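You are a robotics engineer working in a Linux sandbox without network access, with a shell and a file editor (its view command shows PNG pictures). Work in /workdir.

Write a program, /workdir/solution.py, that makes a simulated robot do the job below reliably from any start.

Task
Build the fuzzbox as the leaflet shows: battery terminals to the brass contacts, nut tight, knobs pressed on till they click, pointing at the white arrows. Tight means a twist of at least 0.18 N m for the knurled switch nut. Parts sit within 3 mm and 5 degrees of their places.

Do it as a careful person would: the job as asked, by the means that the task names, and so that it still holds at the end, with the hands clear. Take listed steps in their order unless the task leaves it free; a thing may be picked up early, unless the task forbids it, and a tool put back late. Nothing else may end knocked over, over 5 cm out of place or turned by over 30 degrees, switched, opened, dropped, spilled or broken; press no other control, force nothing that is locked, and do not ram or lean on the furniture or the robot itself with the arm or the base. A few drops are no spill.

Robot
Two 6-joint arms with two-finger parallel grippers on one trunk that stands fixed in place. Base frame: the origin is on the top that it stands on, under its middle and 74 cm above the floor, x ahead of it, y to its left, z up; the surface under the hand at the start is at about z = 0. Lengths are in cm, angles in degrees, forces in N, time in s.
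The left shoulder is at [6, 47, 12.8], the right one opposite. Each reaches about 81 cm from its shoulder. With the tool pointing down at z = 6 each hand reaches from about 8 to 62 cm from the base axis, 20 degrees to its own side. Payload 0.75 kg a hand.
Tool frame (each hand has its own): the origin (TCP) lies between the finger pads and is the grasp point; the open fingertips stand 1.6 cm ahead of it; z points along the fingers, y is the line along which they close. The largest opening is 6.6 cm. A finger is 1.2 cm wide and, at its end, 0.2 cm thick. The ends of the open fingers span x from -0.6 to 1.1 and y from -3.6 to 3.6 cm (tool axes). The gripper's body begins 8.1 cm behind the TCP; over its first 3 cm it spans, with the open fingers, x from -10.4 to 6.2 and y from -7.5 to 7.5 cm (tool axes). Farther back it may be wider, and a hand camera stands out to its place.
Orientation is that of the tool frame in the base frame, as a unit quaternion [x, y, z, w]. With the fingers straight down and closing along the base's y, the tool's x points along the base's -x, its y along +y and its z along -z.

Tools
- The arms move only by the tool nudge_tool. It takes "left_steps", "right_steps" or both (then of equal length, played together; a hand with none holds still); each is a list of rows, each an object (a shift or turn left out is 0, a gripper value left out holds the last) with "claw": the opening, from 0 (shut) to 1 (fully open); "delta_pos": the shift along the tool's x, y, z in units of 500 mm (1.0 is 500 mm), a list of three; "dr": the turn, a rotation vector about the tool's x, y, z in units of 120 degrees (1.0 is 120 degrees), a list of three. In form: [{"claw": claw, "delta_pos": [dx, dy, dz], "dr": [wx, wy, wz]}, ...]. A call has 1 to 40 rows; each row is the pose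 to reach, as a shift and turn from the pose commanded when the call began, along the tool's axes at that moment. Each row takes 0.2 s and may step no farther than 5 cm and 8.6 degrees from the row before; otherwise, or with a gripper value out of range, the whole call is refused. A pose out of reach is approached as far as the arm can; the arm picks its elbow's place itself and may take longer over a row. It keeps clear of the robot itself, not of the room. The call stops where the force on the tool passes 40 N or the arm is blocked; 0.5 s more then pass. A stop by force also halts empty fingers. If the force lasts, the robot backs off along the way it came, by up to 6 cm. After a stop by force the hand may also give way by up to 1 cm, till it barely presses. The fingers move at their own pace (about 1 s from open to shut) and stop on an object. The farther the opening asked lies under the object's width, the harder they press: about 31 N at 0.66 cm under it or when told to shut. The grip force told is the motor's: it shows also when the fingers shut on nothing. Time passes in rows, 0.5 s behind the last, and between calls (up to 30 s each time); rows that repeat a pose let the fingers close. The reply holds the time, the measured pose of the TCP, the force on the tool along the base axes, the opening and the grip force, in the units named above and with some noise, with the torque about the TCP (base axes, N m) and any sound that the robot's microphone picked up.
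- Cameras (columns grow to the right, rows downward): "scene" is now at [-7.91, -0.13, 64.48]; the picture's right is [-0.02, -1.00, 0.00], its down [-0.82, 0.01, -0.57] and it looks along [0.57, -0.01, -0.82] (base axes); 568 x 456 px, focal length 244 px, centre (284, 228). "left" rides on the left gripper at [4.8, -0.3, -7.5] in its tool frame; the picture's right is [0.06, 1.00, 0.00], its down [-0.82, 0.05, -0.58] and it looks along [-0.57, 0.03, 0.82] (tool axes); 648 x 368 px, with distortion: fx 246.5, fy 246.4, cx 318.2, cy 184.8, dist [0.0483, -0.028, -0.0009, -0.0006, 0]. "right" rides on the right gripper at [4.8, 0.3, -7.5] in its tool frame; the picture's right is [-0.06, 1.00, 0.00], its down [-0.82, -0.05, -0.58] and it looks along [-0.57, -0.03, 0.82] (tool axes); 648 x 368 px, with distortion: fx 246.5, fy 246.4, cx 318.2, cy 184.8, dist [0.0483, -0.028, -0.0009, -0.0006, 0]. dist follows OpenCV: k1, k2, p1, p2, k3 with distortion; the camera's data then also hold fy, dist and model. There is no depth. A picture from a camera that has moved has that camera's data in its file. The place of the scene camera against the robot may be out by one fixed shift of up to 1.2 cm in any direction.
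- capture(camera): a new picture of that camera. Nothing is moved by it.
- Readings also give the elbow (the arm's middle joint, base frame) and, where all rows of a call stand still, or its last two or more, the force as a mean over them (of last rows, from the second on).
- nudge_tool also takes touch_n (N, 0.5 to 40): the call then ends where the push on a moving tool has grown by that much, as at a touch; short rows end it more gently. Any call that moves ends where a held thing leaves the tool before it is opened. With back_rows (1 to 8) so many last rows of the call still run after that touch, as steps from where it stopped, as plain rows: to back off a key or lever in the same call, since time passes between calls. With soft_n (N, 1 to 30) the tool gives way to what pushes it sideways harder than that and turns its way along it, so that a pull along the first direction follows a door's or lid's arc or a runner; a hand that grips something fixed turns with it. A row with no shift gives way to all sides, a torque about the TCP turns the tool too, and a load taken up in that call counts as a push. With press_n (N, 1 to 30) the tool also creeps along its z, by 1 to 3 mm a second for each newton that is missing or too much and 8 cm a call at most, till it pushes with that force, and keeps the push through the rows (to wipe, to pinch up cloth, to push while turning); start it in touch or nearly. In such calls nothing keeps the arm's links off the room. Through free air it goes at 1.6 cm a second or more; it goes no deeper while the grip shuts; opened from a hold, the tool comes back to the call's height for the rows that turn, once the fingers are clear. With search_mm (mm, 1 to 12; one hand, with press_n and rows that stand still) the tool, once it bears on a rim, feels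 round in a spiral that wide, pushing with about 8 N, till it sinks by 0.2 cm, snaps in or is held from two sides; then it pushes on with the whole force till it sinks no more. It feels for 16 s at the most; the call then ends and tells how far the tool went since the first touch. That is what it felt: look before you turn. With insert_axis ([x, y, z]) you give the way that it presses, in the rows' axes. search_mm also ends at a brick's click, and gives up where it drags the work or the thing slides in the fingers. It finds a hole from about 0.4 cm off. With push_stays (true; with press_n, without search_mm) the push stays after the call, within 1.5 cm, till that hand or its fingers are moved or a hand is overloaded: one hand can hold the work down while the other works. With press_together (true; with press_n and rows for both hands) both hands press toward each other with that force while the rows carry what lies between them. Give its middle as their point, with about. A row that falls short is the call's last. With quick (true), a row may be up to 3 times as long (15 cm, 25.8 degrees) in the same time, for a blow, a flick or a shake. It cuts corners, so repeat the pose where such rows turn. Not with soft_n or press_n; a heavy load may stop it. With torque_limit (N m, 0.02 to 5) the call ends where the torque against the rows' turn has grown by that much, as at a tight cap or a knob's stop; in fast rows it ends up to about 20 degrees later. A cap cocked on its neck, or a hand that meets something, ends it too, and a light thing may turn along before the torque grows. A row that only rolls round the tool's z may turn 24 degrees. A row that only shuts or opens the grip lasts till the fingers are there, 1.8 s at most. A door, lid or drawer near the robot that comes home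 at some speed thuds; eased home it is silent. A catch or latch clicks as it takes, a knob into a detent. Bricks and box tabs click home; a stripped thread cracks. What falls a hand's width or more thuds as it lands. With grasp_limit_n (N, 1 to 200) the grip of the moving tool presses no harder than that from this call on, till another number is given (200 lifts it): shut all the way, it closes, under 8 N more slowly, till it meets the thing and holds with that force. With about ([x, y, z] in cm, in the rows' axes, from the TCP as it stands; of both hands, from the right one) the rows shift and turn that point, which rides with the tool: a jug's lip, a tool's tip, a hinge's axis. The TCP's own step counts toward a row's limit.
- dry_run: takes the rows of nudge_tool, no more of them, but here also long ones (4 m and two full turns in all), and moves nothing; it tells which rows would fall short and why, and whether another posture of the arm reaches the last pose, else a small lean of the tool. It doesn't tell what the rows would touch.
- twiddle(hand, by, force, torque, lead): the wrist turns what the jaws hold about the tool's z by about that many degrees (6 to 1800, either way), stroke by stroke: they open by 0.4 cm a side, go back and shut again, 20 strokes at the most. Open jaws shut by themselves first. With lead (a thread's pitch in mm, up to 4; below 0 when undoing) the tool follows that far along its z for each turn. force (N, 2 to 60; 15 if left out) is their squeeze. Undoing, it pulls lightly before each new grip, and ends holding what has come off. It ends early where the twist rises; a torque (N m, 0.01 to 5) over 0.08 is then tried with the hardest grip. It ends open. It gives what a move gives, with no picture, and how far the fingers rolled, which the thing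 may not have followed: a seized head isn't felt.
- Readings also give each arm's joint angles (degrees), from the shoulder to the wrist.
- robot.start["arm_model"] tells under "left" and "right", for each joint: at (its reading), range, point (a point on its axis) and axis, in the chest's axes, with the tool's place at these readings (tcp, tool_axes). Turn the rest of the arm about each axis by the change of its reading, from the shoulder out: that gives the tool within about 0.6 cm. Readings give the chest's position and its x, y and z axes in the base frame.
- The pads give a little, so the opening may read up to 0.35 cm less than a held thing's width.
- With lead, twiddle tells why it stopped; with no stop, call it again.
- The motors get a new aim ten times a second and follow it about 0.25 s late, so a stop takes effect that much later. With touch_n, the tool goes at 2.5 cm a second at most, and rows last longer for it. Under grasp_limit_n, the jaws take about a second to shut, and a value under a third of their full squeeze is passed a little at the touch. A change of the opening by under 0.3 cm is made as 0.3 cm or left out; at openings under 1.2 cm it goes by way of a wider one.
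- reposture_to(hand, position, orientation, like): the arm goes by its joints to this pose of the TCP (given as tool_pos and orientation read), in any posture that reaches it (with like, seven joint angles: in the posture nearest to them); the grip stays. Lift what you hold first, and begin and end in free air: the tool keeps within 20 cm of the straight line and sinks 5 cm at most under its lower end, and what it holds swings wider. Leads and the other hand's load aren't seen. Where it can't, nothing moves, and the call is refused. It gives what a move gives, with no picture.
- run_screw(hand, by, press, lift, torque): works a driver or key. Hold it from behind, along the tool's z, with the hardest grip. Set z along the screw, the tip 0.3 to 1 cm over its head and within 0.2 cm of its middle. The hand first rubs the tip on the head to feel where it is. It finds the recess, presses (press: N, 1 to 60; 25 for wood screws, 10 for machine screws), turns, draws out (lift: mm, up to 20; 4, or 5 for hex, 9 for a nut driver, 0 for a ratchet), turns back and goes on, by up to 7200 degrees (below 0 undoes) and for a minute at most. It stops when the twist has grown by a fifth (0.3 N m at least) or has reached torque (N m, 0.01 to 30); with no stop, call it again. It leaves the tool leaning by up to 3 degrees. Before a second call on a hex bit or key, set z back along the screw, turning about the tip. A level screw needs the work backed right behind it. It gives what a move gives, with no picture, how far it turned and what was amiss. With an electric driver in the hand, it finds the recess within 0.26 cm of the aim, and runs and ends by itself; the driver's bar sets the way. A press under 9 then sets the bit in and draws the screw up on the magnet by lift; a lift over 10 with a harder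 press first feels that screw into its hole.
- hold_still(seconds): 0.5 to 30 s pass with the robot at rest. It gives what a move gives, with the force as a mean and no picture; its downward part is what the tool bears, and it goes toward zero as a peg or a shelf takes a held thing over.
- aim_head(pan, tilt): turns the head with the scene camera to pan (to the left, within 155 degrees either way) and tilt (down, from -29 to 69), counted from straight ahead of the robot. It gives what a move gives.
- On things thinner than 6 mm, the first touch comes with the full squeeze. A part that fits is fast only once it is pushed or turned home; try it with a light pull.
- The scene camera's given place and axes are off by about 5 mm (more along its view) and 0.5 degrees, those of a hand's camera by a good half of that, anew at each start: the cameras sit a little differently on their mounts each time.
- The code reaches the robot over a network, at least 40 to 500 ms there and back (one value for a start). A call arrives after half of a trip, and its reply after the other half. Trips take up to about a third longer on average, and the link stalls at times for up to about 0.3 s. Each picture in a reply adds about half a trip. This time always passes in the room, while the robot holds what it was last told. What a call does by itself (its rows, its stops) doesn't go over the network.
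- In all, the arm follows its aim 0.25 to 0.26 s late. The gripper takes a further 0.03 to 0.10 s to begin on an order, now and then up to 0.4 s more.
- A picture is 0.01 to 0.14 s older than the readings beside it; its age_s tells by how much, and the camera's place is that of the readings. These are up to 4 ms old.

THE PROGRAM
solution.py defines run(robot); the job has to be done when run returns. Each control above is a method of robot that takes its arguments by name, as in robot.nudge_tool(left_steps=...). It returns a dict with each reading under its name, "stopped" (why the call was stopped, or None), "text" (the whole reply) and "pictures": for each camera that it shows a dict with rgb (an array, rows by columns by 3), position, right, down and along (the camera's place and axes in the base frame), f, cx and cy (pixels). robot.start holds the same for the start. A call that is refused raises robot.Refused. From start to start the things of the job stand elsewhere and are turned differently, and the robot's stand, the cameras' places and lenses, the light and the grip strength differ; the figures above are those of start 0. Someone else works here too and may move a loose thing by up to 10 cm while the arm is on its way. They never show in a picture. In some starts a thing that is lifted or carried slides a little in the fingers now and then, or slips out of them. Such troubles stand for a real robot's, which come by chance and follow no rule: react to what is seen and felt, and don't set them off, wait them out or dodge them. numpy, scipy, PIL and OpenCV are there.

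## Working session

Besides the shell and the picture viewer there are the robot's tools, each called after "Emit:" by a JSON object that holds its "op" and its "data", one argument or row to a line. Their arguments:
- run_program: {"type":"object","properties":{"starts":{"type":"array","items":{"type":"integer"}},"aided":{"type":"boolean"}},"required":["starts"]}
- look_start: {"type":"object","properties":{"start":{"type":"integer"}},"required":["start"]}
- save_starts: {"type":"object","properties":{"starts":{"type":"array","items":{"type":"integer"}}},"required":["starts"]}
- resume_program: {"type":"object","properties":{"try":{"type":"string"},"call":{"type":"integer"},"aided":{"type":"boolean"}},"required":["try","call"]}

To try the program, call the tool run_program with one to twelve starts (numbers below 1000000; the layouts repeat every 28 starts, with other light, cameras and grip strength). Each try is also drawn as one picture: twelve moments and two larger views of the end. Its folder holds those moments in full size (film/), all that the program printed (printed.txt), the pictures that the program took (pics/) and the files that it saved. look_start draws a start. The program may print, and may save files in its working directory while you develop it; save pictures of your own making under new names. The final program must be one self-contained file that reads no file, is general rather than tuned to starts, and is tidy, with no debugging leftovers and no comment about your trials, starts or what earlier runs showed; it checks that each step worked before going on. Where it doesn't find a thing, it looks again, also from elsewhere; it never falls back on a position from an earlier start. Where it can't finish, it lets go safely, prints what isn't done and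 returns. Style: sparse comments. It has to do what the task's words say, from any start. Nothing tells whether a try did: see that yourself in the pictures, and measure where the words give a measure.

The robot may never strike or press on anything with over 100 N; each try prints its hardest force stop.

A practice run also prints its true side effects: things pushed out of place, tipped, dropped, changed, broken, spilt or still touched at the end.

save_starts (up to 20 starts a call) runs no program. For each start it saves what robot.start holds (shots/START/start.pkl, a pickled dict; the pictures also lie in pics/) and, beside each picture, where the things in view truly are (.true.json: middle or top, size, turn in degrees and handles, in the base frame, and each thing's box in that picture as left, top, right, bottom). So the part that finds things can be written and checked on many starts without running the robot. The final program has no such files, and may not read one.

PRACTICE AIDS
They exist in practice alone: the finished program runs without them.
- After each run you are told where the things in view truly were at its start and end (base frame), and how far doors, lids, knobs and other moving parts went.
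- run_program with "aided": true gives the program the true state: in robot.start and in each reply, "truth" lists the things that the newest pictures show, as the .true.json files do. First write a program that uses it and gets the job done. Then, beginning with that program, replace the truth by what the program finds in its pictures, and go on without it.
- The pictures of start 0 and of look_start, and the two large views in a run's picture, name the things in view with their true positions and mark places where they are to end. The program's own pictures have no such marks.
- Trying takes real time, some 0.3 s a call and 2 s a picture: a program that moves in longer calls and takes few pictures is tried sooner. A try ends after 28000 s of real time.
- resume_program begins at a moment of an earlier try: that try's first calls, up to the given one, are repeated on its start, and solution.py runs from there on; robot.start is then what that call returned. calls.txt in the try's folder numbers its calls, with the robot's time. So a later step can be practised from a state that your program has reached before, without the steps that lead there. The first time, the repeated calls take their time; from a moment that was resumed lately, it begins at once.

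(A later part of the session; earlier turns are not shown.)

```bash
cd /workdir && wc -l src/*.py dev/*.py && cat src/1_geom.py src/2_models.py
```

```text
    97 src/1_geom.py
   201 src/2_models.py
   186 src/3_vision.py
    66 src/3b_plan.py
    96 src/4_belief.py
   182 src/5_arm.py
   310 src/6_job.py
    30 dev/ba.py
    11 dev/build.py
    15 dev/cp.py
    11 dev/d.py
    33 dev/dbg.py
    15 dev/hooks.py
    91 dev/lib0.py
    22 dev/mont.py
    16 dev/rec.py
    14 dev/show.py
  1138 dev/sol.py
   202 dev/vis.py
    18 dev/x1.py
    23 dev/x2.py
  2777 total
"""Builds the fuzzbox: battery, circuit board, cover, switch nut and three knobs.

Lengths are in cm and angles in degrees. Parts are found by colour, then measured by fitting the
edges of small solid models to the hand cameras' pictures. One Kalman filter holds the parts' poses
and the errors of the arms and cameras, so that every picture also calibrates the robot.
"""
import cv2
import numpy as np
from scipy.spatial.transform import Rotation

RAD = np.pi / 180


class Trouble(Exception):
    pass


# ---------------------------------------------------------------- poses

def rot(v):
    return Rotation.from_rotvec(v, degrees=True).as_matrix()


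def rotvec(R):
    return Rotation.from_matrix(R).as_rotvec(degrees=True)


def pose(p=(0, 0, 0), R=np.eye(3)):
    T = np.eye(4)
    T[:3, 3], T[:3, :3] = p, R
    return T


def flat(x=0, y=0, z=0, yaw=0):
    return pose((x, y, z), rot([0, 0, yaw]))


def hand_down(p, yaw, pitch=0):
    """Tool pose with the fingers down; at yaw 0 the camera is on the robot's side."""
    return pose(p, rot([0, 0, yaw]) @ rot([0, 180 - pitch, 0]))


def raised(T, height):
    return pose((0, 0, height)) @ T


def inv(T):
    return pose(-T[:3, :3].T @ T[:3, 3], T[:3, :3].T)


def apply(T, points):
    return np.asarray(points, float) @ T[:3, :3].T + T[:3, 3]


def bump(T, step):
    return T @ pose(step[:3], rot(step[3:]))


def gap(A, B):
    """The step, in the axes of A, that bumps A to B."""
    D = inv(A) @ B
    return np.r_[D[:3, 3], rotvec(D[:3, :3])]


def adjoint(T):
    """Turns a small step of T's parent frame into the step that T makes in its own axes."""
    R, p = T[:3, :3], T[:3, 3]
    A = np.zeros((6, 6))
    A[:3, :3] = A[3:, 3:] = R.T
    A[:3, 3:] = R.T @ np.cross(p, np.eye(3)) * RAD
    return A


def heading(T):
    return np.arctan2(T[1, 0], T[0, 0]) / RAD


def tilt(T):
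    return np.arccos(np.clip(T[2, 2], -1, 1)) / RAD


def wrap(angle):
    return (angle + 180) % 360 - 180


def norm(v):
    return np.linalg.norm(v, axis=-1)


def unit(v):
    return v / np.maximum(norm(v), 1e-9)[..., None]


def spread(*sigmas):
    return np.diag(np.square(sigmas, dtype=float))


# ---------------------------------------------------------------- solid models

def tone(rgb):
    """Log brightness and two log colour ratios: a colour cast only shifts them."""
    r, g, b = np.moveaxis(np.log(np.asarray(rgb, np.float32) + 12), -1, 0)
    return np.stack([(r + g + b) / 3, r - b, g - (r + b) / 2], -1)


# typical colour, spread of brightness, spread of hue
PAINTS = {
    "any": ((128, 128, 128), 9, 9),
    "mat": ((72, 105, 138), .3, .08),
    "wood": ((190, 160, 120), .35, .1),
    "plate": ((150, 138, 132), .6, .08),
    "black": ((33, 31, 32), .35, .2),
    "blue": ((30, 42, 110), .4, .15),
    "brass": ((160, 115, 40), .6, .15),
    "steel": ((130, 125, 122), 1.2, .2),
    "tin": ((140, 125, 112), .5, .1),
    "knurl": ((62, 80, 100), .5, .25),
    "green": ((25, 78, 35), .35, .15),
    "orange": ((235, 115, 40), .3, .15),
    "yellow": ((225, 200, 55), .35, .15),
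    "white": ((235, 230, 225), .2, .08),
    "hole": ((25, 18, 18), .6, .5),
    "finger": ((40, 36, 35), .35, 2),
    "light": ((140, 140, 140), .4, 2),
}
PAINT = {name: i for i, name in enumerate(PAINTS)}
TONE = tone([colour for colour, _, _ in PAINTS.values()])
TONE_VAR = np.square([(light, hue, .7 * hue) for _, light, hue in PAINTS.values()])


def line_points(ends):
    points, tangents = [], []
    for a, b in ends:
        n = int(norm(b - a) / .16 + .513) + 1
        points.append(a + (b - a) * ((np.arange(n) + .5) / n)[:, None])
        tangents.append(np.tile(unit(b - a), (n, 1)))
    return np.vstack(points), np.vstack(tangents)


class Solid:
    """A convex body between two level polygons, both given anticlockwise."""

    def __init__(self, paint, low, high, edges=True):
        self.paint, self.edges = PAINT[paint], edges
        self.low, self.high = low, high = np.array(low, float), np.array(high, float)
        self.z = low[0, 2], high[0, 2]
        self.thin = self.z[1] - self.z[0] < .05
        sides = unit(np.cross(np.roll(low, -1, 0) - low, high - low))
        self.normals = np.vstack([sides, [0, 0, 1], [0, 0, -1]])
        self.offsets = np.r_[(sides * low).sum(1), self.z[1], -self.z[0]]
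        self.points, self.tangents = self.rims()

    def rims(self):
        ends = list(zip(self.high, np.roll(self.high, -1, 0)))
        if not self.thin:
            ends += [*zip(self.low, np.roll(self.low, -1, 0)), *zip(self.low, self.high)]
        return line_points(ends)

    def outline(self, eye):
        return self.points, self.tangents


class Cone(Solid):
    def __init__(self, paint, x, y, r0, r1, z0, z1, edges=True):
        self.axis, self.radii = np.array([x, y], float), (r0, r1)
        angles = np.linspace(0, 2 * np.pi, 24 if r0 > .6 else 14, endpoint=False)
        grow = 2 / (1 + np.cos(angles[1] / 2))
        super().__init__(paint, self.ring(grow * r0, z0, angles), self.ring(grow * r1, z1, angles), edges)

    def ring(self, r, z, angles):
        return np.c_[self.axis + r * np.c_[np.cos(angles), np.sin(angles)], np.full(len(angles), z)]

    def rims(self):
        points, tangents = [], []
        for r, z in list(zip(self.radii, self.z))[int(self.thin):]:
            angles = np.linspace(0, 2 * np.pi, int(r * 41.3) + 6, endpoint=False)
            points.append(self.ring(r, z, angles))
            tangents.append(np.c_[-np.sin(angles), np.cos(angles), 0 * angles])
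        return np.vstack(points), np.vstack(tangents)

    def outline(self, eye):
        if self.thin:
            return self.points, self.tangents
        (r0, r1), (z0, z1), away = self.radii, self.z, eye[:2] - self.axis
        cosine = (r0 + (r1 - r0) * (eye[2] - z0) / (z1 - z0)) / max(norm(away), 1e-6)
        angles = np.arctan2(away[1], away[0]) + np.array([1, -1]) * np.arccos(np.clip(cosine, -1, 1))
        points, tangents = line_points(zip(self.ring(r0, z0, angles), self.ring(r1, z1, angles)))
        return np.vstack([self.points, points]), np.vstack([self.tangents, tangents])


def oblong(x0, x1, y0, y1, z):
    (x0, x1), (y0, y1) = sorted((x0, x1)), sorted((y0, y1))
    return [(x0, y0, z), (x1, y0, z), (x1, y1, z), (x0, y1, z)]


def box(paint, x0, x1, y0, y1, z0, z1, edges=True):
    return Solid(paint, oblong(x0, x1, y0, y1, z0), oblong(x0, x1, y0, y1, z1), edges)


def decal(paint, corners, z):
    return Solid(paint, [(x, y, z) for x, y in corners], [(x, y, z + .005) for x, y in corners])


# Each part has its origin under its middle. On the base, +x is the switch's end and +y the arrows' side.
PLATE_TOP, POST_TOP, PIN_TOP, BUTTON_TOP, COVER_HEIGHT = .3, 2.12, 3.12, 5.63, 3.4
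SHAFTS, SWITCH = (-5.6, -2.2, 1.2), 5.6
BOARD_X, BATTERY_X = -1.9, -2.47


def base_model():
    model = [box("mat", -8, 8, -2.9, 2.9, 0, PLATE_TOP - .02, edges=False),
             box("plate", -8, 8, -2.9, 2.9, PLATE_TOP - .02, PLATE_TOP),
             box("blue", SWITCH - .87, SWITCH + .87, -.87, .87, PLATE_TOP, 3.375),
             Cone("steel", SWITCH, 0, .6, .6, 3.375, 4.65),
             Cone("steel", SWITCH, 0, .4, .4, 4.65, 5.15),
             Cone("steel", SWITCH, 0, .5, .5, 5.15, BUTTON_TOP - .12),
             Cone("steel", SWITCH, 0, .5, .35, BUTTON_TOP - .12, BUTTON_TOP),
             box("black", .03, .3, -1.67, 1.67, PLATE_TOP, 1.11),
             box("black", -5.28, -5, -1.41, 1.41, PLATE_TOP, 1.59)]
    for side in (1, -1):
        model += [box("black", -1.06, .3, side * 1.41, side * 1.67, PLATE_TOP, 1.11),
                  box("black", -5.28, -3.91, side * 1.41, side * 1.67, PLATE_TOP, 1.11),
                  box("brass", -5.45, -5.01, side * .17, side * 1.1, .69, 2)]
        for end in (1, -1):
            model += [Cone("any", BOARD_X + end * 4.9, side * 1.6, .42, .42, PLATE_TOP, POST_TOP, edges=False),
                      box("any", end * 7.1, end * 7.7, side * 2, side * 2.6, PLATE_TOP, .8, edges=False)]
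        model.append(Cone("any", BOARD_X + side * 4.9, 1.6, .22, .15, POST_TOP, PIN_TOP, edges=False))
    return model


def battery_model():
    return [box("yellow", -2.05, 2.4, -1.3, 1.3, 0, 1.67),
            Solid("yellow", oblong(-2.05, 2.4, -1.3, 1.3, 1.67), oblong(-1.97, 2.32, -1.22, 1.22, 1.75)),
            box("black", -1.97, -.68, -1.24, 1.24, 1.75, 1.755),
            box("any", -2.4, -2.05, -1, 1, .45, 1.3, edges=False),
            box("any", -.5, 2.05, -1.05, 1.05, 1.75, 1.755, edges=False)]


def board_model():
    model = [box("green", -5.5, 5.5, -2.2, 2.2, 0, .16)]
    for x in np.subtract(SHAFTS, BOARD_X):
        model += [Cone("any", x, 0, .8, .8, .16, 1.14, edges=False),
                  Cone("tin", x, 0, .8, .8, 1.14, 1.17),
                  Cone("brass", x, 0, .4, .4, 1.17, 1.67),
                  Cone("steel", x, 0, .29, .29, 1.67, 2.55),
                  Cone("steel", x, 0, .29, .15, 2.55, 2.9)]
    return model + [Cone("any", x, -.85, .3, .3, .16, 1, edges=False) for x in (-2, 1.45, 4.7)]


def cover_model():
    top, shoulder = COVER_HEIGHT, COVER_HEIGHT - .15
    model = [box("orange", -8, 8, -2.9, 2.9, 0, shoulder),
             Solid("orange", oblong(-8, 8, -2.9, 2.9, shoulder), oblong(-7.85, 7.85, -2.75, 2.75, top)),
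             Cone("any", SWITCH, 0, .65, .65, top, top + .005, edges=False)]
    for x in SHAFTS:
        model += [Cone("any", x, 0, .48, .48, top, top + .005, edges=False),
                  decal("white", [(x, 1.2), (x + .48, 2.25), (x - .48, 2.25)], top)]
    return model


def nut_model():
    return [Cone("knurl", 0, 0, 1.4, 1.4, 0, 1.17),
            Cone("tin", 0, 0, 1.33, 1.33, 1.17, 1.2),
            Cone("hole", 0, 0, .6, .6, 1.2, 1.205)]


def knob_model():
    return [Cone("black", 0, 0, 1, .89, 0, 1.7), box("white", -.115, .115, 0, .92, 1.7, 1.71)]


def finger_section(side, opening, z):
    """Corners of a finger's cross section at height z of the tool frame."""
    x0, x1, y0, y1 = np.array([-.127, .866, -.025, .1]) + (1.7 - z) * np.array([-.362, .224, .102, .39])
    return oblong(x0, x1, side * (opening / 2 + y0), side * (opening / 2 + y1), z)


def fingers_model(opening):
    model = [box("light", -90, 90, -90, 90, 30, 31, edges=False)]
    for side in (1, -1):
        model += [Solid("finger", finger_section(side, opening, -1.4), finger_section(side, opening, 1.7)),
                  box("any", -3, 4, side * (opening / 2 - .2), side * (opening / 2 + 3), -5, -1.3, edges=False)]
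    return model


def cast(scene, eye, rays):
    """Distance to, and paint of, the first solid along each ray."""
    nearest, paint = np.full(len(rays), np.inf), np.zeros(len(rays), int)
    for model, T in scene:
        origin, directions = apply(inv(T), eye), (rays @ T[:3, :3]).T
        for solid in model:
            slope = solid.normals @ directions
            t = (solid.offsets - solid.normals @ origin)[:, None] / np.where(abs(slope) < 1e-9, 1e-9, slope)
            enter, leave = np.where(slope < 0, t, -np.inf).max(0), np.where(slope < 0, np.inf, t).min(0)
            hit = (enter < leave) & (enter > 0) & (enter < nearest)
            nearest[hit], paint[hit] = enter[hit], solid.paint
    return nearest, paint
```

```bash
cd /workdir && cat src/3_vision.py src/3b_plan.py
```

```text
# ---------------------------------------------------------------- pictures

def sample(image, uv):
    grid = uv.astype(np.float32).reshape(len(uv), -1, 2)
    values = cv2.remap(image, grid[..., 0], grid[..., 1], cv2.INTER_LINEAR, borderMode=cv2.BORDER_REPLICATE)
    return values.reshape(*uv.shape[:-1], -1)


def fill_hull(mask, uv):
    cv2.fillConvexPoly(mask, cv2.convexHull(np.round(uv).astype(np.int32)), 1)


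def camera_pose(picture):
    axes = np.array([picture["right"], picture["down"], picture["along"]]).T
    return pose(picture["position"], Rotation.from_matrix(axes).as_matrix())


class View:
    def __init__(self, picture):
        self.image = picture["rgb"].astype(np.float32)
        self.tone = tone(cv2.GaussianBlur(self.image, (0, 0), .7))
        self.focal = np.array([picture["f"], picture.get("fy", picture["f"])])
        self.centre = np.array([picture["cx"], picture["cy"]])
        self.distortion = np.array(picture.get("dist", np.zeros(5)), float)
        self.T = camera_pose(picture)
        self.free = np.ones(self.image.shape[:2], bool)

    def pixels(self, points):
        u, v = np.moveaxis(points[..., :2] / np.maximum(points[..., 2:], .3), -1, 0)
        k1, k2, p1, p2, k3 = self.distortion
        r2 = np.minimum(u * u + v * v, 3)
        radial = 1 + r2 * (k1 + r2 * (k2 + r2 * k3))
        return self.centre + self.focal * np.stack([u * radial + 2 * p1 * u * v + p2 * (r2 + 2 * u * u),
                                                    v * radial + 2 * p2 * u * v + p1 * (r2 + 2 * v * v)], -1)

    def project(self, points):
        return self.pixels(apply(inv(self.T), points))

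    def rays(self, uv):
        K = np.array([[self.focal[0], 0, self.centre[0]], [0, self.focal[1], self.centre[1]], [0, 0, 1]])
        xy = cv2.undistortPoints(np.array(uv, float).reshape(-1, 1, 2), K, self.distortion).reshape(-1, 2)
        return np.c_[xy, np.ones(len(xy))] @ self.T[:3, :3].T

    def on_level(self, uv, z):
        rays = self.rays(uv)
        return self.T[:3, 3] + rays * (z - self.T[2, 3]) / np.minimum(rays[:, 2:], -1e-3)

    def shows(self, uv):
        size = np.array(self.free.shape[::-1])
        i = np.clip(np.round(uv).astype(int), 0, size - 1)
        return ((uv > 3) & (uv < size - 4)).all(-1) & self.free[i[..., 1], i[..., 0]]

    def hide_fingers(self, hand, opening):
        mask = np.zeros(self.free.shape, np.uint8)
        for side in (1, -1):
            wedge = finger_section(side, opening, 1.7) + finger_section(side, opening, -4.6)
            root = [(x, side * y, z) for x, z in ((1.8, -2.4), (-2.4, -4.6)) for y in (opening / 2 + .7, 12)]
            for corners in (wedge, root):
                fill_hull(mask, self.project(apply(hand, corners)))
        self.free = cv2.dilate(mask, np.ones((9, 9), np.uint8)) == 0


class Edges:
    """The edge points of a model that a view should show, with the colour step across each."""

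    def __init__(self, view, model, T, others, spacing=2.5):
        eye, to_camera = view.T[:3, 3], inv(view.T) @ T
        solids = [solid for solid in model if solid.edges]
        outlines = [solid.outline(apply(inv(T), eye)) for solid in solids]
        points, tangents = (np.vstack(column) for column in zip(*outlines))
        own = np.repeat([solid.paint for solid in solids], [len(p) for p, _ in outlines])
        seen = apply(to_camera, points)
        uv = view.pixels(seen)
        along = view.pixels(seen + .01 * tangents @ to_camera[:3, :3].T) - uv
        index = np.flatnonzero((seen[:, 2] > 2) & view.shows(uv) & (norm(along) * seen[:, 2] > .002 * view.focal[0]))

        world = apply(T, points[index])
        depth, rays = norm(world - eye), unit(world - eye)
        across = unit(np.cross(rays, tangents[index] @ T[:3, :3].T))
        probes = rays + np.array([-2.4, -.6, .6, 2.4])[:, None, None] / view.focal[0] * across
        hit, paint = (a.reshape(4, -1) for a in cast([(model, T), *others], eye, probes.reshape(-1, 3)))
        paint[np.isinf(hit)] = PAINT["mat"]
        a, b, nearest = paint[1], paint[2], hit[1:3].min(0)
        step = TONE[b] - TONE[a]
        weights = step / (TONE_VAR[a] + TONE_VAR[b])
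        contrast = (weights * step).sum(1)
        keep = np.flatnonzero((paint[0] == a) & (paint[3] == b) & (contrast > 1.4) & (abs(nearest - depth) < .3)
                              & ((a == own[index]) | (b == own[index])))
        cells = np.round(uv[index[keep]] / spacing).astype(int) @ [1, 1000] + (a[keep] * 30 + b[keep]) * 10 ** 6
        keep = keep[np.unique(cells, return_index=True)[1]]

        self.view, self.index = view, index[keep]
        self.points, self.uv = points[self.index], uv[self.index]
        self.weights = weights[keep] / contrast[keep, None]
        normals = unit(along[self.index] @ [[0, 1], [-1, 0]])
        outward = ((view.project(world[keep] + .01 * across[keep]) - self.uv) * normals).sum(1)
        self.normals = normals * np.sign(outward)[:, None]

    def profiles(self, image, uv, reach):
        offsets = np.arange(-reach, reach + .25, .5)
        line = uv[:, None] + offsets[:, None] * self.normals[:, None]
        sideways = (self.normals @ [[0, 1], [-1, 0]])[:, None]
        return offsets, sum(sample(image, line + k * sideways) for k in (-1, 0, 1)) / 3

    def measure(self, reach):
        """How far along its normal each edge lies in the picture, and whether it is there at all."""
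        offsets, tones = self.profiles(self.view.tone, self.uv, reach + 1.5)
        level = (tones * self.weights[:, None]).sum(2)
        rise, offsets = level[:, 6:] - level[:, :-6], offsets[3:-3]
        peaks = np.zeros_like(rise)
        peaks[:, 1:-1] = rise[:, 1:-1] * (rise[:, 1:-1] >= rise[:, :-2]) * (rise[:, 1:-1] > rise[:, 2:])
        best = np.argmax(np.minimum(peaks, .9) * np.exp(-.5 * (offsets / reach) ** 2), 1)
        shift = offsets[best]
        for _ in range(2):
            _, colours = self.profiles(self.view.image, self.uv + shift[:, None] * self.normals, 2.25)
            before = colours[:, :2].mean(1)
            jump = colours[:, -2:].mean(1) - before
            past = ((colours.mean(1) - before) * jump).sum(1) / np.maximum((jump * jump).sum(1), 1)
            shift = shift + np.clip(5 * (.5 - past), -1, 1)
        clear = (peaks[np.arange(len(best)), best] > .2) & (norm(jump) > 10)
        return shift, clear & self.view.shows(self.uv + shift[:, None] * self.normals)

    def linearise(self, T):
        to_camera = inv(self.view.T) @ T
        seen = apply(to_camera, self.points)
        uv = self.view.pixels(seen)
        slope = np.stack([((self.view.pixels(seen + .01 * axis) - uv) * self.normals).sum(1) / .01
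                          for axis in to_camera[:3, :3].T], 1)
        return ((uv - self.uv) * self.normals).sum(1), np.c_[slope, np.cross(self.points, slope) * RAD]


class Fit:
    """The pose of a model that best fits a view's edges and a prior pose with covariance."""

    def __init__(self, view, model, prior, covariance, others=(), turns=None):
        self.T, self.info = prior, np.zeros((6, 6))
        self.expected = self.count = self.share = self.surprise = 0
        stiffness = np.linalg.inv(covariance)
        edges = Edges(view, model, prior, others, spacing=5)
        if len(edges.uv) < 6:
            return
        slope = edges.linearise(prior)[1]
        doubt = np.sqrt(np.percentile(((slope @ covariance) * slope).sum(1), 80))
        if turns is None:
            step = min(10, 5 / RAD / (np.ptp(edges.uv, axis=0).max() / 2))
            count = int(2.5 * np.sqrt(covariance[5, 5]) / step + .5)
            turns = step * np.arange(-count, count + 1)
        if doubt > 1.5 or len(turns) > 1:
            self.search(view, model, others, stiffness, np.clip(3 * doubt, 8, 90), turns)
        for reach in (6, 4, 2.5, 2.5):
            edges = Edges(view, model, self.T, others)
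            if len(edges.uv) < 8:
                return
            shift, clear = edges.measure(reach)
            for scale in np.maximum(1.3 * reach / np.array([1, 2, 3, 3]), 1.7):
                now, slope = edges.linearise(self.T)
                miss = shift - now
                weight = clear * np.maximum(1 - (miss / scale) ** 2, 0) ** 2
                weight *= 4 / max(1, weight.sum() / 40)
                info = slope.T @ (slope * weight[:, None])
                pull = slope.T @ (weight * miss) - stiffness @ gap(prior, self.T)
                self.T = bump(self.T, np.linalg.solve(info + stiffness, pull))
        self.edges, self.found, self.info = edges, clear & (abs(miss) < 1.2), info
        self.expected, self.count, self.share = len(self.found), self.found.sum(), self.found.mean()
        step = gap(prior, self.T)
        self.surprise = np.sqrt(step @ stiffness @ step)

    def search(self, view, model, others, stiffness, reach, turns):
        steps = 2. * np.arange(-(reach // 2), reach // 2 + 1)
        shifts = np.stack(np.meshgrid(steps, steps), -1).reshape(-1, 2)
        soft, prior, best = cv2.GaussianBlur(view.tone, (0, 0), 1), self.T, -1
        for turn in turns:
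            T = prior @ flat(yaw=turn)
            edges = Edges(view, model, T, others, spacing=5)
            if len(edges.uv) < 6:
                continue
            uv, across = edges.uv[:, None] + shifts, 2 * edges.normals[:, None]
            rise = ((sample(soft, uv + across) - sample(soft, uv - across)) * edges.weights[:, None]).sum(2)
            score = (np.clip(rise, -.1, .6) * view.shows(uv)).mean(0) * (1 - .15 * (norm(shifts) / reach) ** 2)
            if score.max() > best:
                best, slope = score.max(), edges.linearise(T)[1]
                weighted = slope.T * 4 / len(slope)
                pull = weighted @ edges.normals @ shifts[score.argmax()]
                self.T = bump(T, np.linalg.solve(weighted @ slope + stiffness, pull))


class Plan:
    """A view laid out as seen from above, in which things are told apart by colour and size."""

    CELL, CORNER, SHAPE = .2, np.array([2., -46.]), (300, 480)

    def __init__(self, view, level):
        cells = np.moveaxis(np.indices(self.SHAPE), 0, -1)
        points = np.dstack([self.CORNER + self.CELL * cells, np.full(self.SHAPE, level)])
        seen = apply(inv(view.T), points)
        uv = view.pixels(seen)
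        self.shown = view.shows(uv) & (seen[..., 2] > .5 * norm(seen))
        tones = tone(cv2.GaussianBlur(sample(view.image, uv), (0, 0), .6))
        bluish = self.shown & (tones[..., 1] < -.2) & (tones[..., 2] < .2) & (tones[..., 0] > 3.8)
        if bluish.sum() > 500:
            tones += TONE[PAINT["mat"]] - np.median(tones[bluish], 0)
        self.light, self.warm, self.green = np.moveaxis(tones, -1, 0)
        matted = self.shown & (abs(self.warm - TONE[PAINT["mat"], 1]) < .24) & (abs(self.green - .05) < .14)
        self.mat = np.zeros(self.SHAPE, np.uint8)
        pieces = [piece for piece in self.pieces(matted, 5) if len(piece) > 1000]
        if pieces:
            fill_hull(self.mat, np.vstack(pieces)[:, ::-1])
        around = cv2.medianBlur(np.clip(40 * self.light, 0, 255).astype(np.uint8), 41) / 40
        self.light = self.light - around
        self.dark = (self.light < -.4) & (self.warm > -.45)
        self.odd = (cv2.erode(self.mat, np.ones((5, 5), np.uint8)) > 0) & (~matted | self.dark)

    @staticmethod
    def pieces(mask, least_width=2, join=1):
        mask = cv2.morphologyEx(mask.astype(np.uint8), cv2.MORPH_CLOSE, np.ones((join, join), np.uint8))
        count, labels = cv2.connectedComponents(cv2.morphologyEx(mask, cv2.MORPH_OPEN, np.ones((least_width,) * 2)))
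        return [np.argwhere(labels == i) for i in range(1, count)]

    def patches(self, name):
        coloured = {"cover": (self.warm > .9) & (self.green < .27),
                    "battery": (self.warm > .4) & (self.green > .28),
                    "circuit board": (self.warm < .3) & (self.green > .35)}
        if name in coloured:
            return self.pieces(coloured[name] & self.shown, 3, 7)
        taken = np.zeros(self.SHAPE, np.uint8)
        for other in coloured:
            for cells in self.patches(other):
                if len(cells) > 100:
                    fill_hull(taken, cells[:, ::-1])
        mask = self.odd | self.dark & (name == "knob")
        return self.pieces(mask & self.shown & (cv2.dilate(taken, np.ones((7, 7), np.uint8)) == 0), 4, 5)

    def spots(self, name, far_edge=np.inf):
        """Middle and long direction of each patch that may be the named thing, likeliest first."""
        area, spots = {"base": 100, "cover": 110, "circuit board": 45, "battery": 10, "nut": 8, "knob": 4}[name], []
        for cells in self.patches(name):
            xy = self.CORNER + self.CELL * cells
            middle, (width, length), angle = cv2.minAreaRect(xy.astype(np.float32))
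            misfit = abs(np.log(len(cells) * self.CELL ** 2 / area))
            if name in ("nut", "knob"):
                at = tuple(cells.T)
                misfit += max(0, abs(np.log((length + .2) / (width + .2))) - .4) + .6 * (1 - self.mat[at].mean())
                misfit += 2 * (np.median(self.warm[at]) > .3)
                misfit += .8 * ((np.percentile(self.light[at], 20) < -.27) != (name == "knob"))
            if misfit < 1.3 and middle[0] < far_edge:
                spots.append((misfit, np.array(middle), angle + 90 * (length > width)))
        return [spot[1:] for spot in sorted(spots, key=lambda spot: spot[0])]

    def far_edge(self):
        return self.CORNER[0] + self.CELL * np.flatnonzero(self.mat.sum(1) > 50).max(initial=0)
```

```bash
cd /workdir && cat src/4_belief.py src/5_arm.py
```

```text
# ---------------------------------------------------------------- estimation

class Frame:
    """A pose with its derivative by the filter's state."""

    def __init__(self, T, slope):
        self.T, self.slope = T, slope

    def __matmul__(self, other):
        return Frame(self.T @ other.T, adjoint(other.T) @ self.slope + other.slope)

    def inverse(self):
        T = inv(self.T)
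        return Frame(T, -adjoint(T) @ self.slope)


class Belief:
    SIZE = 120
    MODEL_ERROR = spread(.015, .015, .03, .15, .15, .1)

    def __init__(self):
        self.x, self.P, self.used = np.zeros(self.SIZE), np.zeros((self.SIZE, self.SIZE)), 0

    def add(self, covariance):
        slot = slice(self.used, self.used + 6)
        self.used += 6
        self.reset(slot, covariance)
        return slot

    def reset(self, slot, covariance):
        self.x[slot], self.P[slot], self.P[:, slot] = 0, 0, 0
        self.P[slot, slot] = covariance

    def fade(self, slot, keep, sigmas):
        self.x[slot] *= keep
        self.P[slot] *= keep[:, None]
        self.P[:, slot] *= keep
        self.P[slot, slot] += np.diag((1 - keep ** 2) * sigmas ** 2)

    def frame(self, T, slot):
        return Frame(bump(T, self.x[slot]), np.eye(self.SIZE)[slot])

    def covariance(self, frame):
        return frame.slope @ self.P @ frame.slope.T + spread(.004, .004, .004, .03, .03, .03)

    def update(self, frame, step, info):
        """Takes in a fit that moved a frame by step, with the information that its picture gave."""
        S = self.covariance(frame)
        soften = np.linalg.inv(np.eye(6) + info @ self.MODEL_ERROR)
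        pull, info = soften @ (info @ step + np.linalg.solve(S, step)), soften @ info
        cross = self.P @ frame.slope.T
        gain = cross @ np.linalg.inv(np.eye(6) + info @ S)
        self.x += gain @ pull
        self.P -= gain @ info @ cross.T
        self.P = (self.P + self.P.T) / 2


class Part:
    """A thing whose pose is kept against its parent: the room, a hand or the base."""

    def __init__(self, belief, name, model, size, grip=None):
        self.belief, self.name, self.model, self.size, self.grip = belief, name, model, np.array(size, float), grip
        self.round = size[0] == size[1]
        self.slot, self.parent, self.local = belief.add(np.zeros((6, 6))), None, None

    def put(self, local, covariance, parent=None):
        self.parent, self.local = parent, local
        self.belief.reset(self.slot, covariance)

    def loosen(self, covariance):
        self.belief.P[self.slot, self.slot] += covariance

    def frame(self):
        own = self.belief.frame(self.local, self.slot)
        return own if self.parent is None else self.parent.frame() @ own

    @property
    def T(self):
        return self.frame().T

    @property
    def relative(self):
        return bump(self.local, self.belief.x[self.slot])

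    def corners(self):
        x, y, z = self.size
        return apply(self.T, oblong(-x / 2, x / 2, -y / 2, y / 2, 0) + oblong(-x / 2, x / 2, -y / 2, y / 2, z))

    def distance(self, points):
        local = apply(inv(self.T), points) - [0, 0, self.size[2] / 2]
        if self.round:
            local[:, 0], local[:, 1] = norm(local[:, :2]), 0
        outside = abs(local) - self.size / 2
        return norm(np.maximum(outside, 0)) + np.minimum(outside.max(1), 0)


# ---------------------------------------------------------------- arms

class Arm:
    """One arm: its kinematics, the errors of its readings, and moves that allow for its friction."""

    JOINTS = [0, 1, 3, 4, 5, 6]
    PLAY = np.array([.07, .1, .1, .15, .15, .15])
    # How far a joint stays behind its aim: by sag and by friction, each plus a part per cm of gravity's lever
    SAG, SAG_RATE = np.array([0, .1, -1.1, 0, .07, 0]), np.array([0, .027, -.024, .04, .02, 0])
    RUB, RUB_RATE = np.array([.2, .15, .4, .25, .32, .32]), np.array([0, -.018, -.005, 0, 0, 0])
    LEAST_REVERSAL = np.array([.04, .2, .1, .1, .1, .15])

    def __init__(self, robot, side, belief):
        self.robot, self.side, self.belief = robot, side, belief
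        start = robot.start
        spec, chest = start["arm_model"][side], np.array(start["chest position"])
        self.q0, self.limits = (np.array(spec[key])[self.JOINTS] for key in ("at", "range"))
        self.pivots, self.axes = np.array(spec["point"])[self.JOINTS] + chest, unit(np.array(spec["axis"])[self.JOINTS])
        self.tool0 = pose(spec["tcp"] + chest, Rotation.from_matrix(np.transpose(spec["tool_axes"])).as_matrix())
        self.sense = -np.sign(self.axes[0, 2])
        self.mount = inv(self.read_pose(start)) @ camera_pose(start["pictures"][side])
        self.offsets = belief.add(spread(1.5, 2, 2, 2, 2, 2))
        self.flex = belief.add(spread(0, .015, .015, .02, .02, 0))
        self.play = belief.add(spread(*self.PLAY))
        into_camera = adjoint(self.mount)
        self.mount_error = belief.add(into_camera @ spread(.22, .22, .27, .3, .3, .3) @ into_camera.T)
        self.q, self.way, self.trim = self.q0, np.ones(6), np.zeros((2, 6))
        self.read(start)
        self.sent = self.read_pose(start)

    def read_pose(self, reply):
        return pose(reply[self.side + "_tool_pos"], Rotation.from_quat(reply[self.side + "_orientation"]).as_matrix())

    def read(self, reply):
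        self.opening, self.force = reply[self.side + "_gripper_width"], np.array(reply[self.side + "_ft_force"])
        self.stands_at(self.solve(self.read_pose(reply), np.array(reply[self.side + "_joint angles"])[self.JOINTS]))

    def stands_at(self, q):
        travel = abs(q - self.q)
        self.belief.fade(self.play, np.exp(-travel / 25 - travel.max() / 100 - .3 * np.tanh(travel)), self.PLAY)
        self.q = q

    def forward(self, q):
        """The tool's pose, and its shift and turn per degree of each joint."""
        T, axes, pivots = np.eye(4), [], []
        for axis, pivot, R in zip(self.axes, self.pivots, rot(self.axes * (q - self.q0)[:, None])):
            axes.append(T[:3, :3] @ axis)
            pivots.append(apply(T, pivot))
            T = T @ pose(pivot - R @ pivot, R)
        T = T @ self.tool0
        return T, np.vstack([np.cross(axes, T[:3, 3] - pivots).T * RAD, np.transpose(axes)])

    def solve(self, T, q):
        for _ in range(25):
            now, J = self.forward(q)
            miss = np.r_[T[:3, 3] - now[:3, 3], rotvec(T[:3, :3] @ now[:3, :3].T)]
            step = np.linalg.solve(J.T @ J + 1e-5 * np.eye(6), J.T @ miss)
            q = q + step / max(1, abs(step).max() / 20)
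            if abs(step).max() < 1e-3:
                break
        return q

    def levers(self, q):
        return self.forward(q)[1][2] / RAD

    def error(self, q):
        """True minus read joint angles."""
        x = self.belief.x
        return x[self.offsets] + x[self.play] + x[self.flex] * (self.levers(q) + [0, 45, 30, 0, 0, 0])

    def frame(self):
        T, J = self.forward(self.q + self.error(self.q))
        J = np.vstack([T[:3, :3].T @ J[:3], T[:3, :3].T @ J[3:]])
        slope = np.zeros((6, Belief.SIZE))
        slope[:, self.offsets] = slope[:, self.play] = J
        slope[:, self.flex] = J * (self.levers(self.q) + [0, 45, 30, 0, 0, 0])
        return Frame(T, slope)

    @property
    def T(self):
        return self.frame().T

    def camera(self):
        return self.frame() @ self.belief.frame(self.mount, self.mount_error)

    def look(self):
        view = View(self.robot.capture(camera=self.side)["pictures"][self.side])
        self.stands_at(self.solve(view.T @ inv(self.mount), self.q))
        view.T, view.arm = self.camera().T, self
        view.hide_fingers(self.T, self.opening)
        return view

    def joints_for(self, T, q):
        """The reading at which the tool truly stands at T, or None if that is out of easy reach."""
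        true = self.solve(T, q + self.error(q))
        q = true - self.error(true - self.error(q))
        easy = (q > self.limits[:, 0] + 4).all() and (q < self.limits[:, 1] - 4).all() and q[2] > 8 and q[4] > 8
        return q if easy and norm(self.forward(true)[0][:3, 3] - T[:3, 3]) < .01 else None

    def posture(self, T):
        """Like joints_for, from scratch: elbow up and the wrist not wound."""
        away = T[:3, 3] - self.pivots[0]
        bearing = np.arctan2(away[1], away[0]) / RAD
        roll = wrap(heading(T) - 180 - bearing)
        return self.joints_for(T, np.array([-self.sense * bearing, 10, 90, 0, 80, self.sense * roll]))

    def lag(self, q, way):
        levers = self.levers(q)
        return (self.SAG + self.SAG_RATE * levers + way * (self.RUB + self.RUB_RATE * levers)
                + np.where(way > 0, *self.trim))

    def path(self, stops, pace):
        """Joint readings along straight lines through the stops; the wrist rolls the way that is open."""
        T, q, path = self.T, self.q, []
        for stop in stops:
            end = self.posture(stop)
            if end is None:
                raise Trouble(f"the {self.side} arm can't reach {np.round(stop[:3, 3])}")
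            roll = self.sense * (end[5] - q[5] - end[0] + q[0])
            rest = rotvec(stop[:3, :3] @ (rot([0, 0, roll]) @ T[:3, :3]).T)
            shift, first = stop[:3, 3] - T[:3, 3], q
            count = int(max(norm(shift) / 2.5, (abs(roll) + norm(rest)) / 6.5) / pace) + 1
            for s in np.arange(1, count + 1) / count:
                q = self.joints_for(pose(T[:3, 3] + s * shift, rot(s * rest) @ rot([0, 0, s * roll]) @ T[:3, :3]), q)
                if q is None:
                    q = first + s * (end - first)
                path.append(q)
            T = stop
        return path

    def move(self, *stops, pace=1., opening=None, pushing=False, rest=1, **options):
        """Goes through the stops. While pushing, the shoulder's aim stays on the downward side of its friction."""
        at, way, aims, before = self.q, self.way.copy(), [], self.q
        for q in self.path(stops, pace):
            turns_back = (q - at) * way < -self.LEAST_REVERSAL
            moves = turns_back | ((q - at) * way > 0)
            way = np.where(turns_back, -way, way)
            if pushing:
                way[1], moves[1] = 1, True
            at = np.where(moves, q, at)
            aims.append(at + self.lag(at, way) - way * self.LEAST_REVERSAL * ~moves)
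        reply = self.send([self.forward(aim)[0] for aim in aims + aims[-1:] * rest], opening, **options)
        if reply["stopped"] is None and not pushing:
            miss = np.clip(aims[-1] - self.q - self.lag(self.q, way), -.6, .6)
            telling = ((self.q - before) * way > .08) | (miss * way > 0)
            self.trim += telling * miss * np.where([way > 0, way < 0], .35, .2)
        self.way = way
        return reply

    def reach(self, T, across=.15, along=.2, tries=3, **options):
        """Moves to T and mends what is left over."""
        for _ in range(tries):
            self.move(T, **options)
            miss = T[:3, 3] - self.T[:3, 3]
            if norm(miss[:2]) < across and abs(miss[2]) < along:
                break

    def grip(self, opening, **options):
        return self.send([self.sent] * (2 if opening else 5), opening, **options)

    def send(self, poses, opening=None, **options):
        """Commands the poses in turn, in rows short enough for the robot."""
        rows, last = [], self.sent
        for T in poses:
            step = gap(last, T)
            count = int(max(norm(step[:3]) / 4.8, norm(step[3:]) / 8.3)) + 1
            rows += [bump(last, step * (i + 1) / count) for i in range(count)]
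            last = T
        size = int(np.ceil(len(rows) / np.ceil(len(rows) / 20)))
        for i in range(0, len(rows), size):
            steps = [gap(self.sent, T) for T in rows[i:i + size]]
            steps = [{"delta_pos": list(step[:3] / 50), "dr": list(step[3:] / 120)} for step in steps]
            if opening is not None:
                steps[0]["claw"] = float(np.clip(opening / 6.6, 0, 1))
            reply = self.robot.nudge_tool(**{self.side + "_steps": steps}, **options)
            self.sent = rows[i:i + size][-1]
            self.read(reply)
            if reply["stopped"]:
                break
        return reply
```

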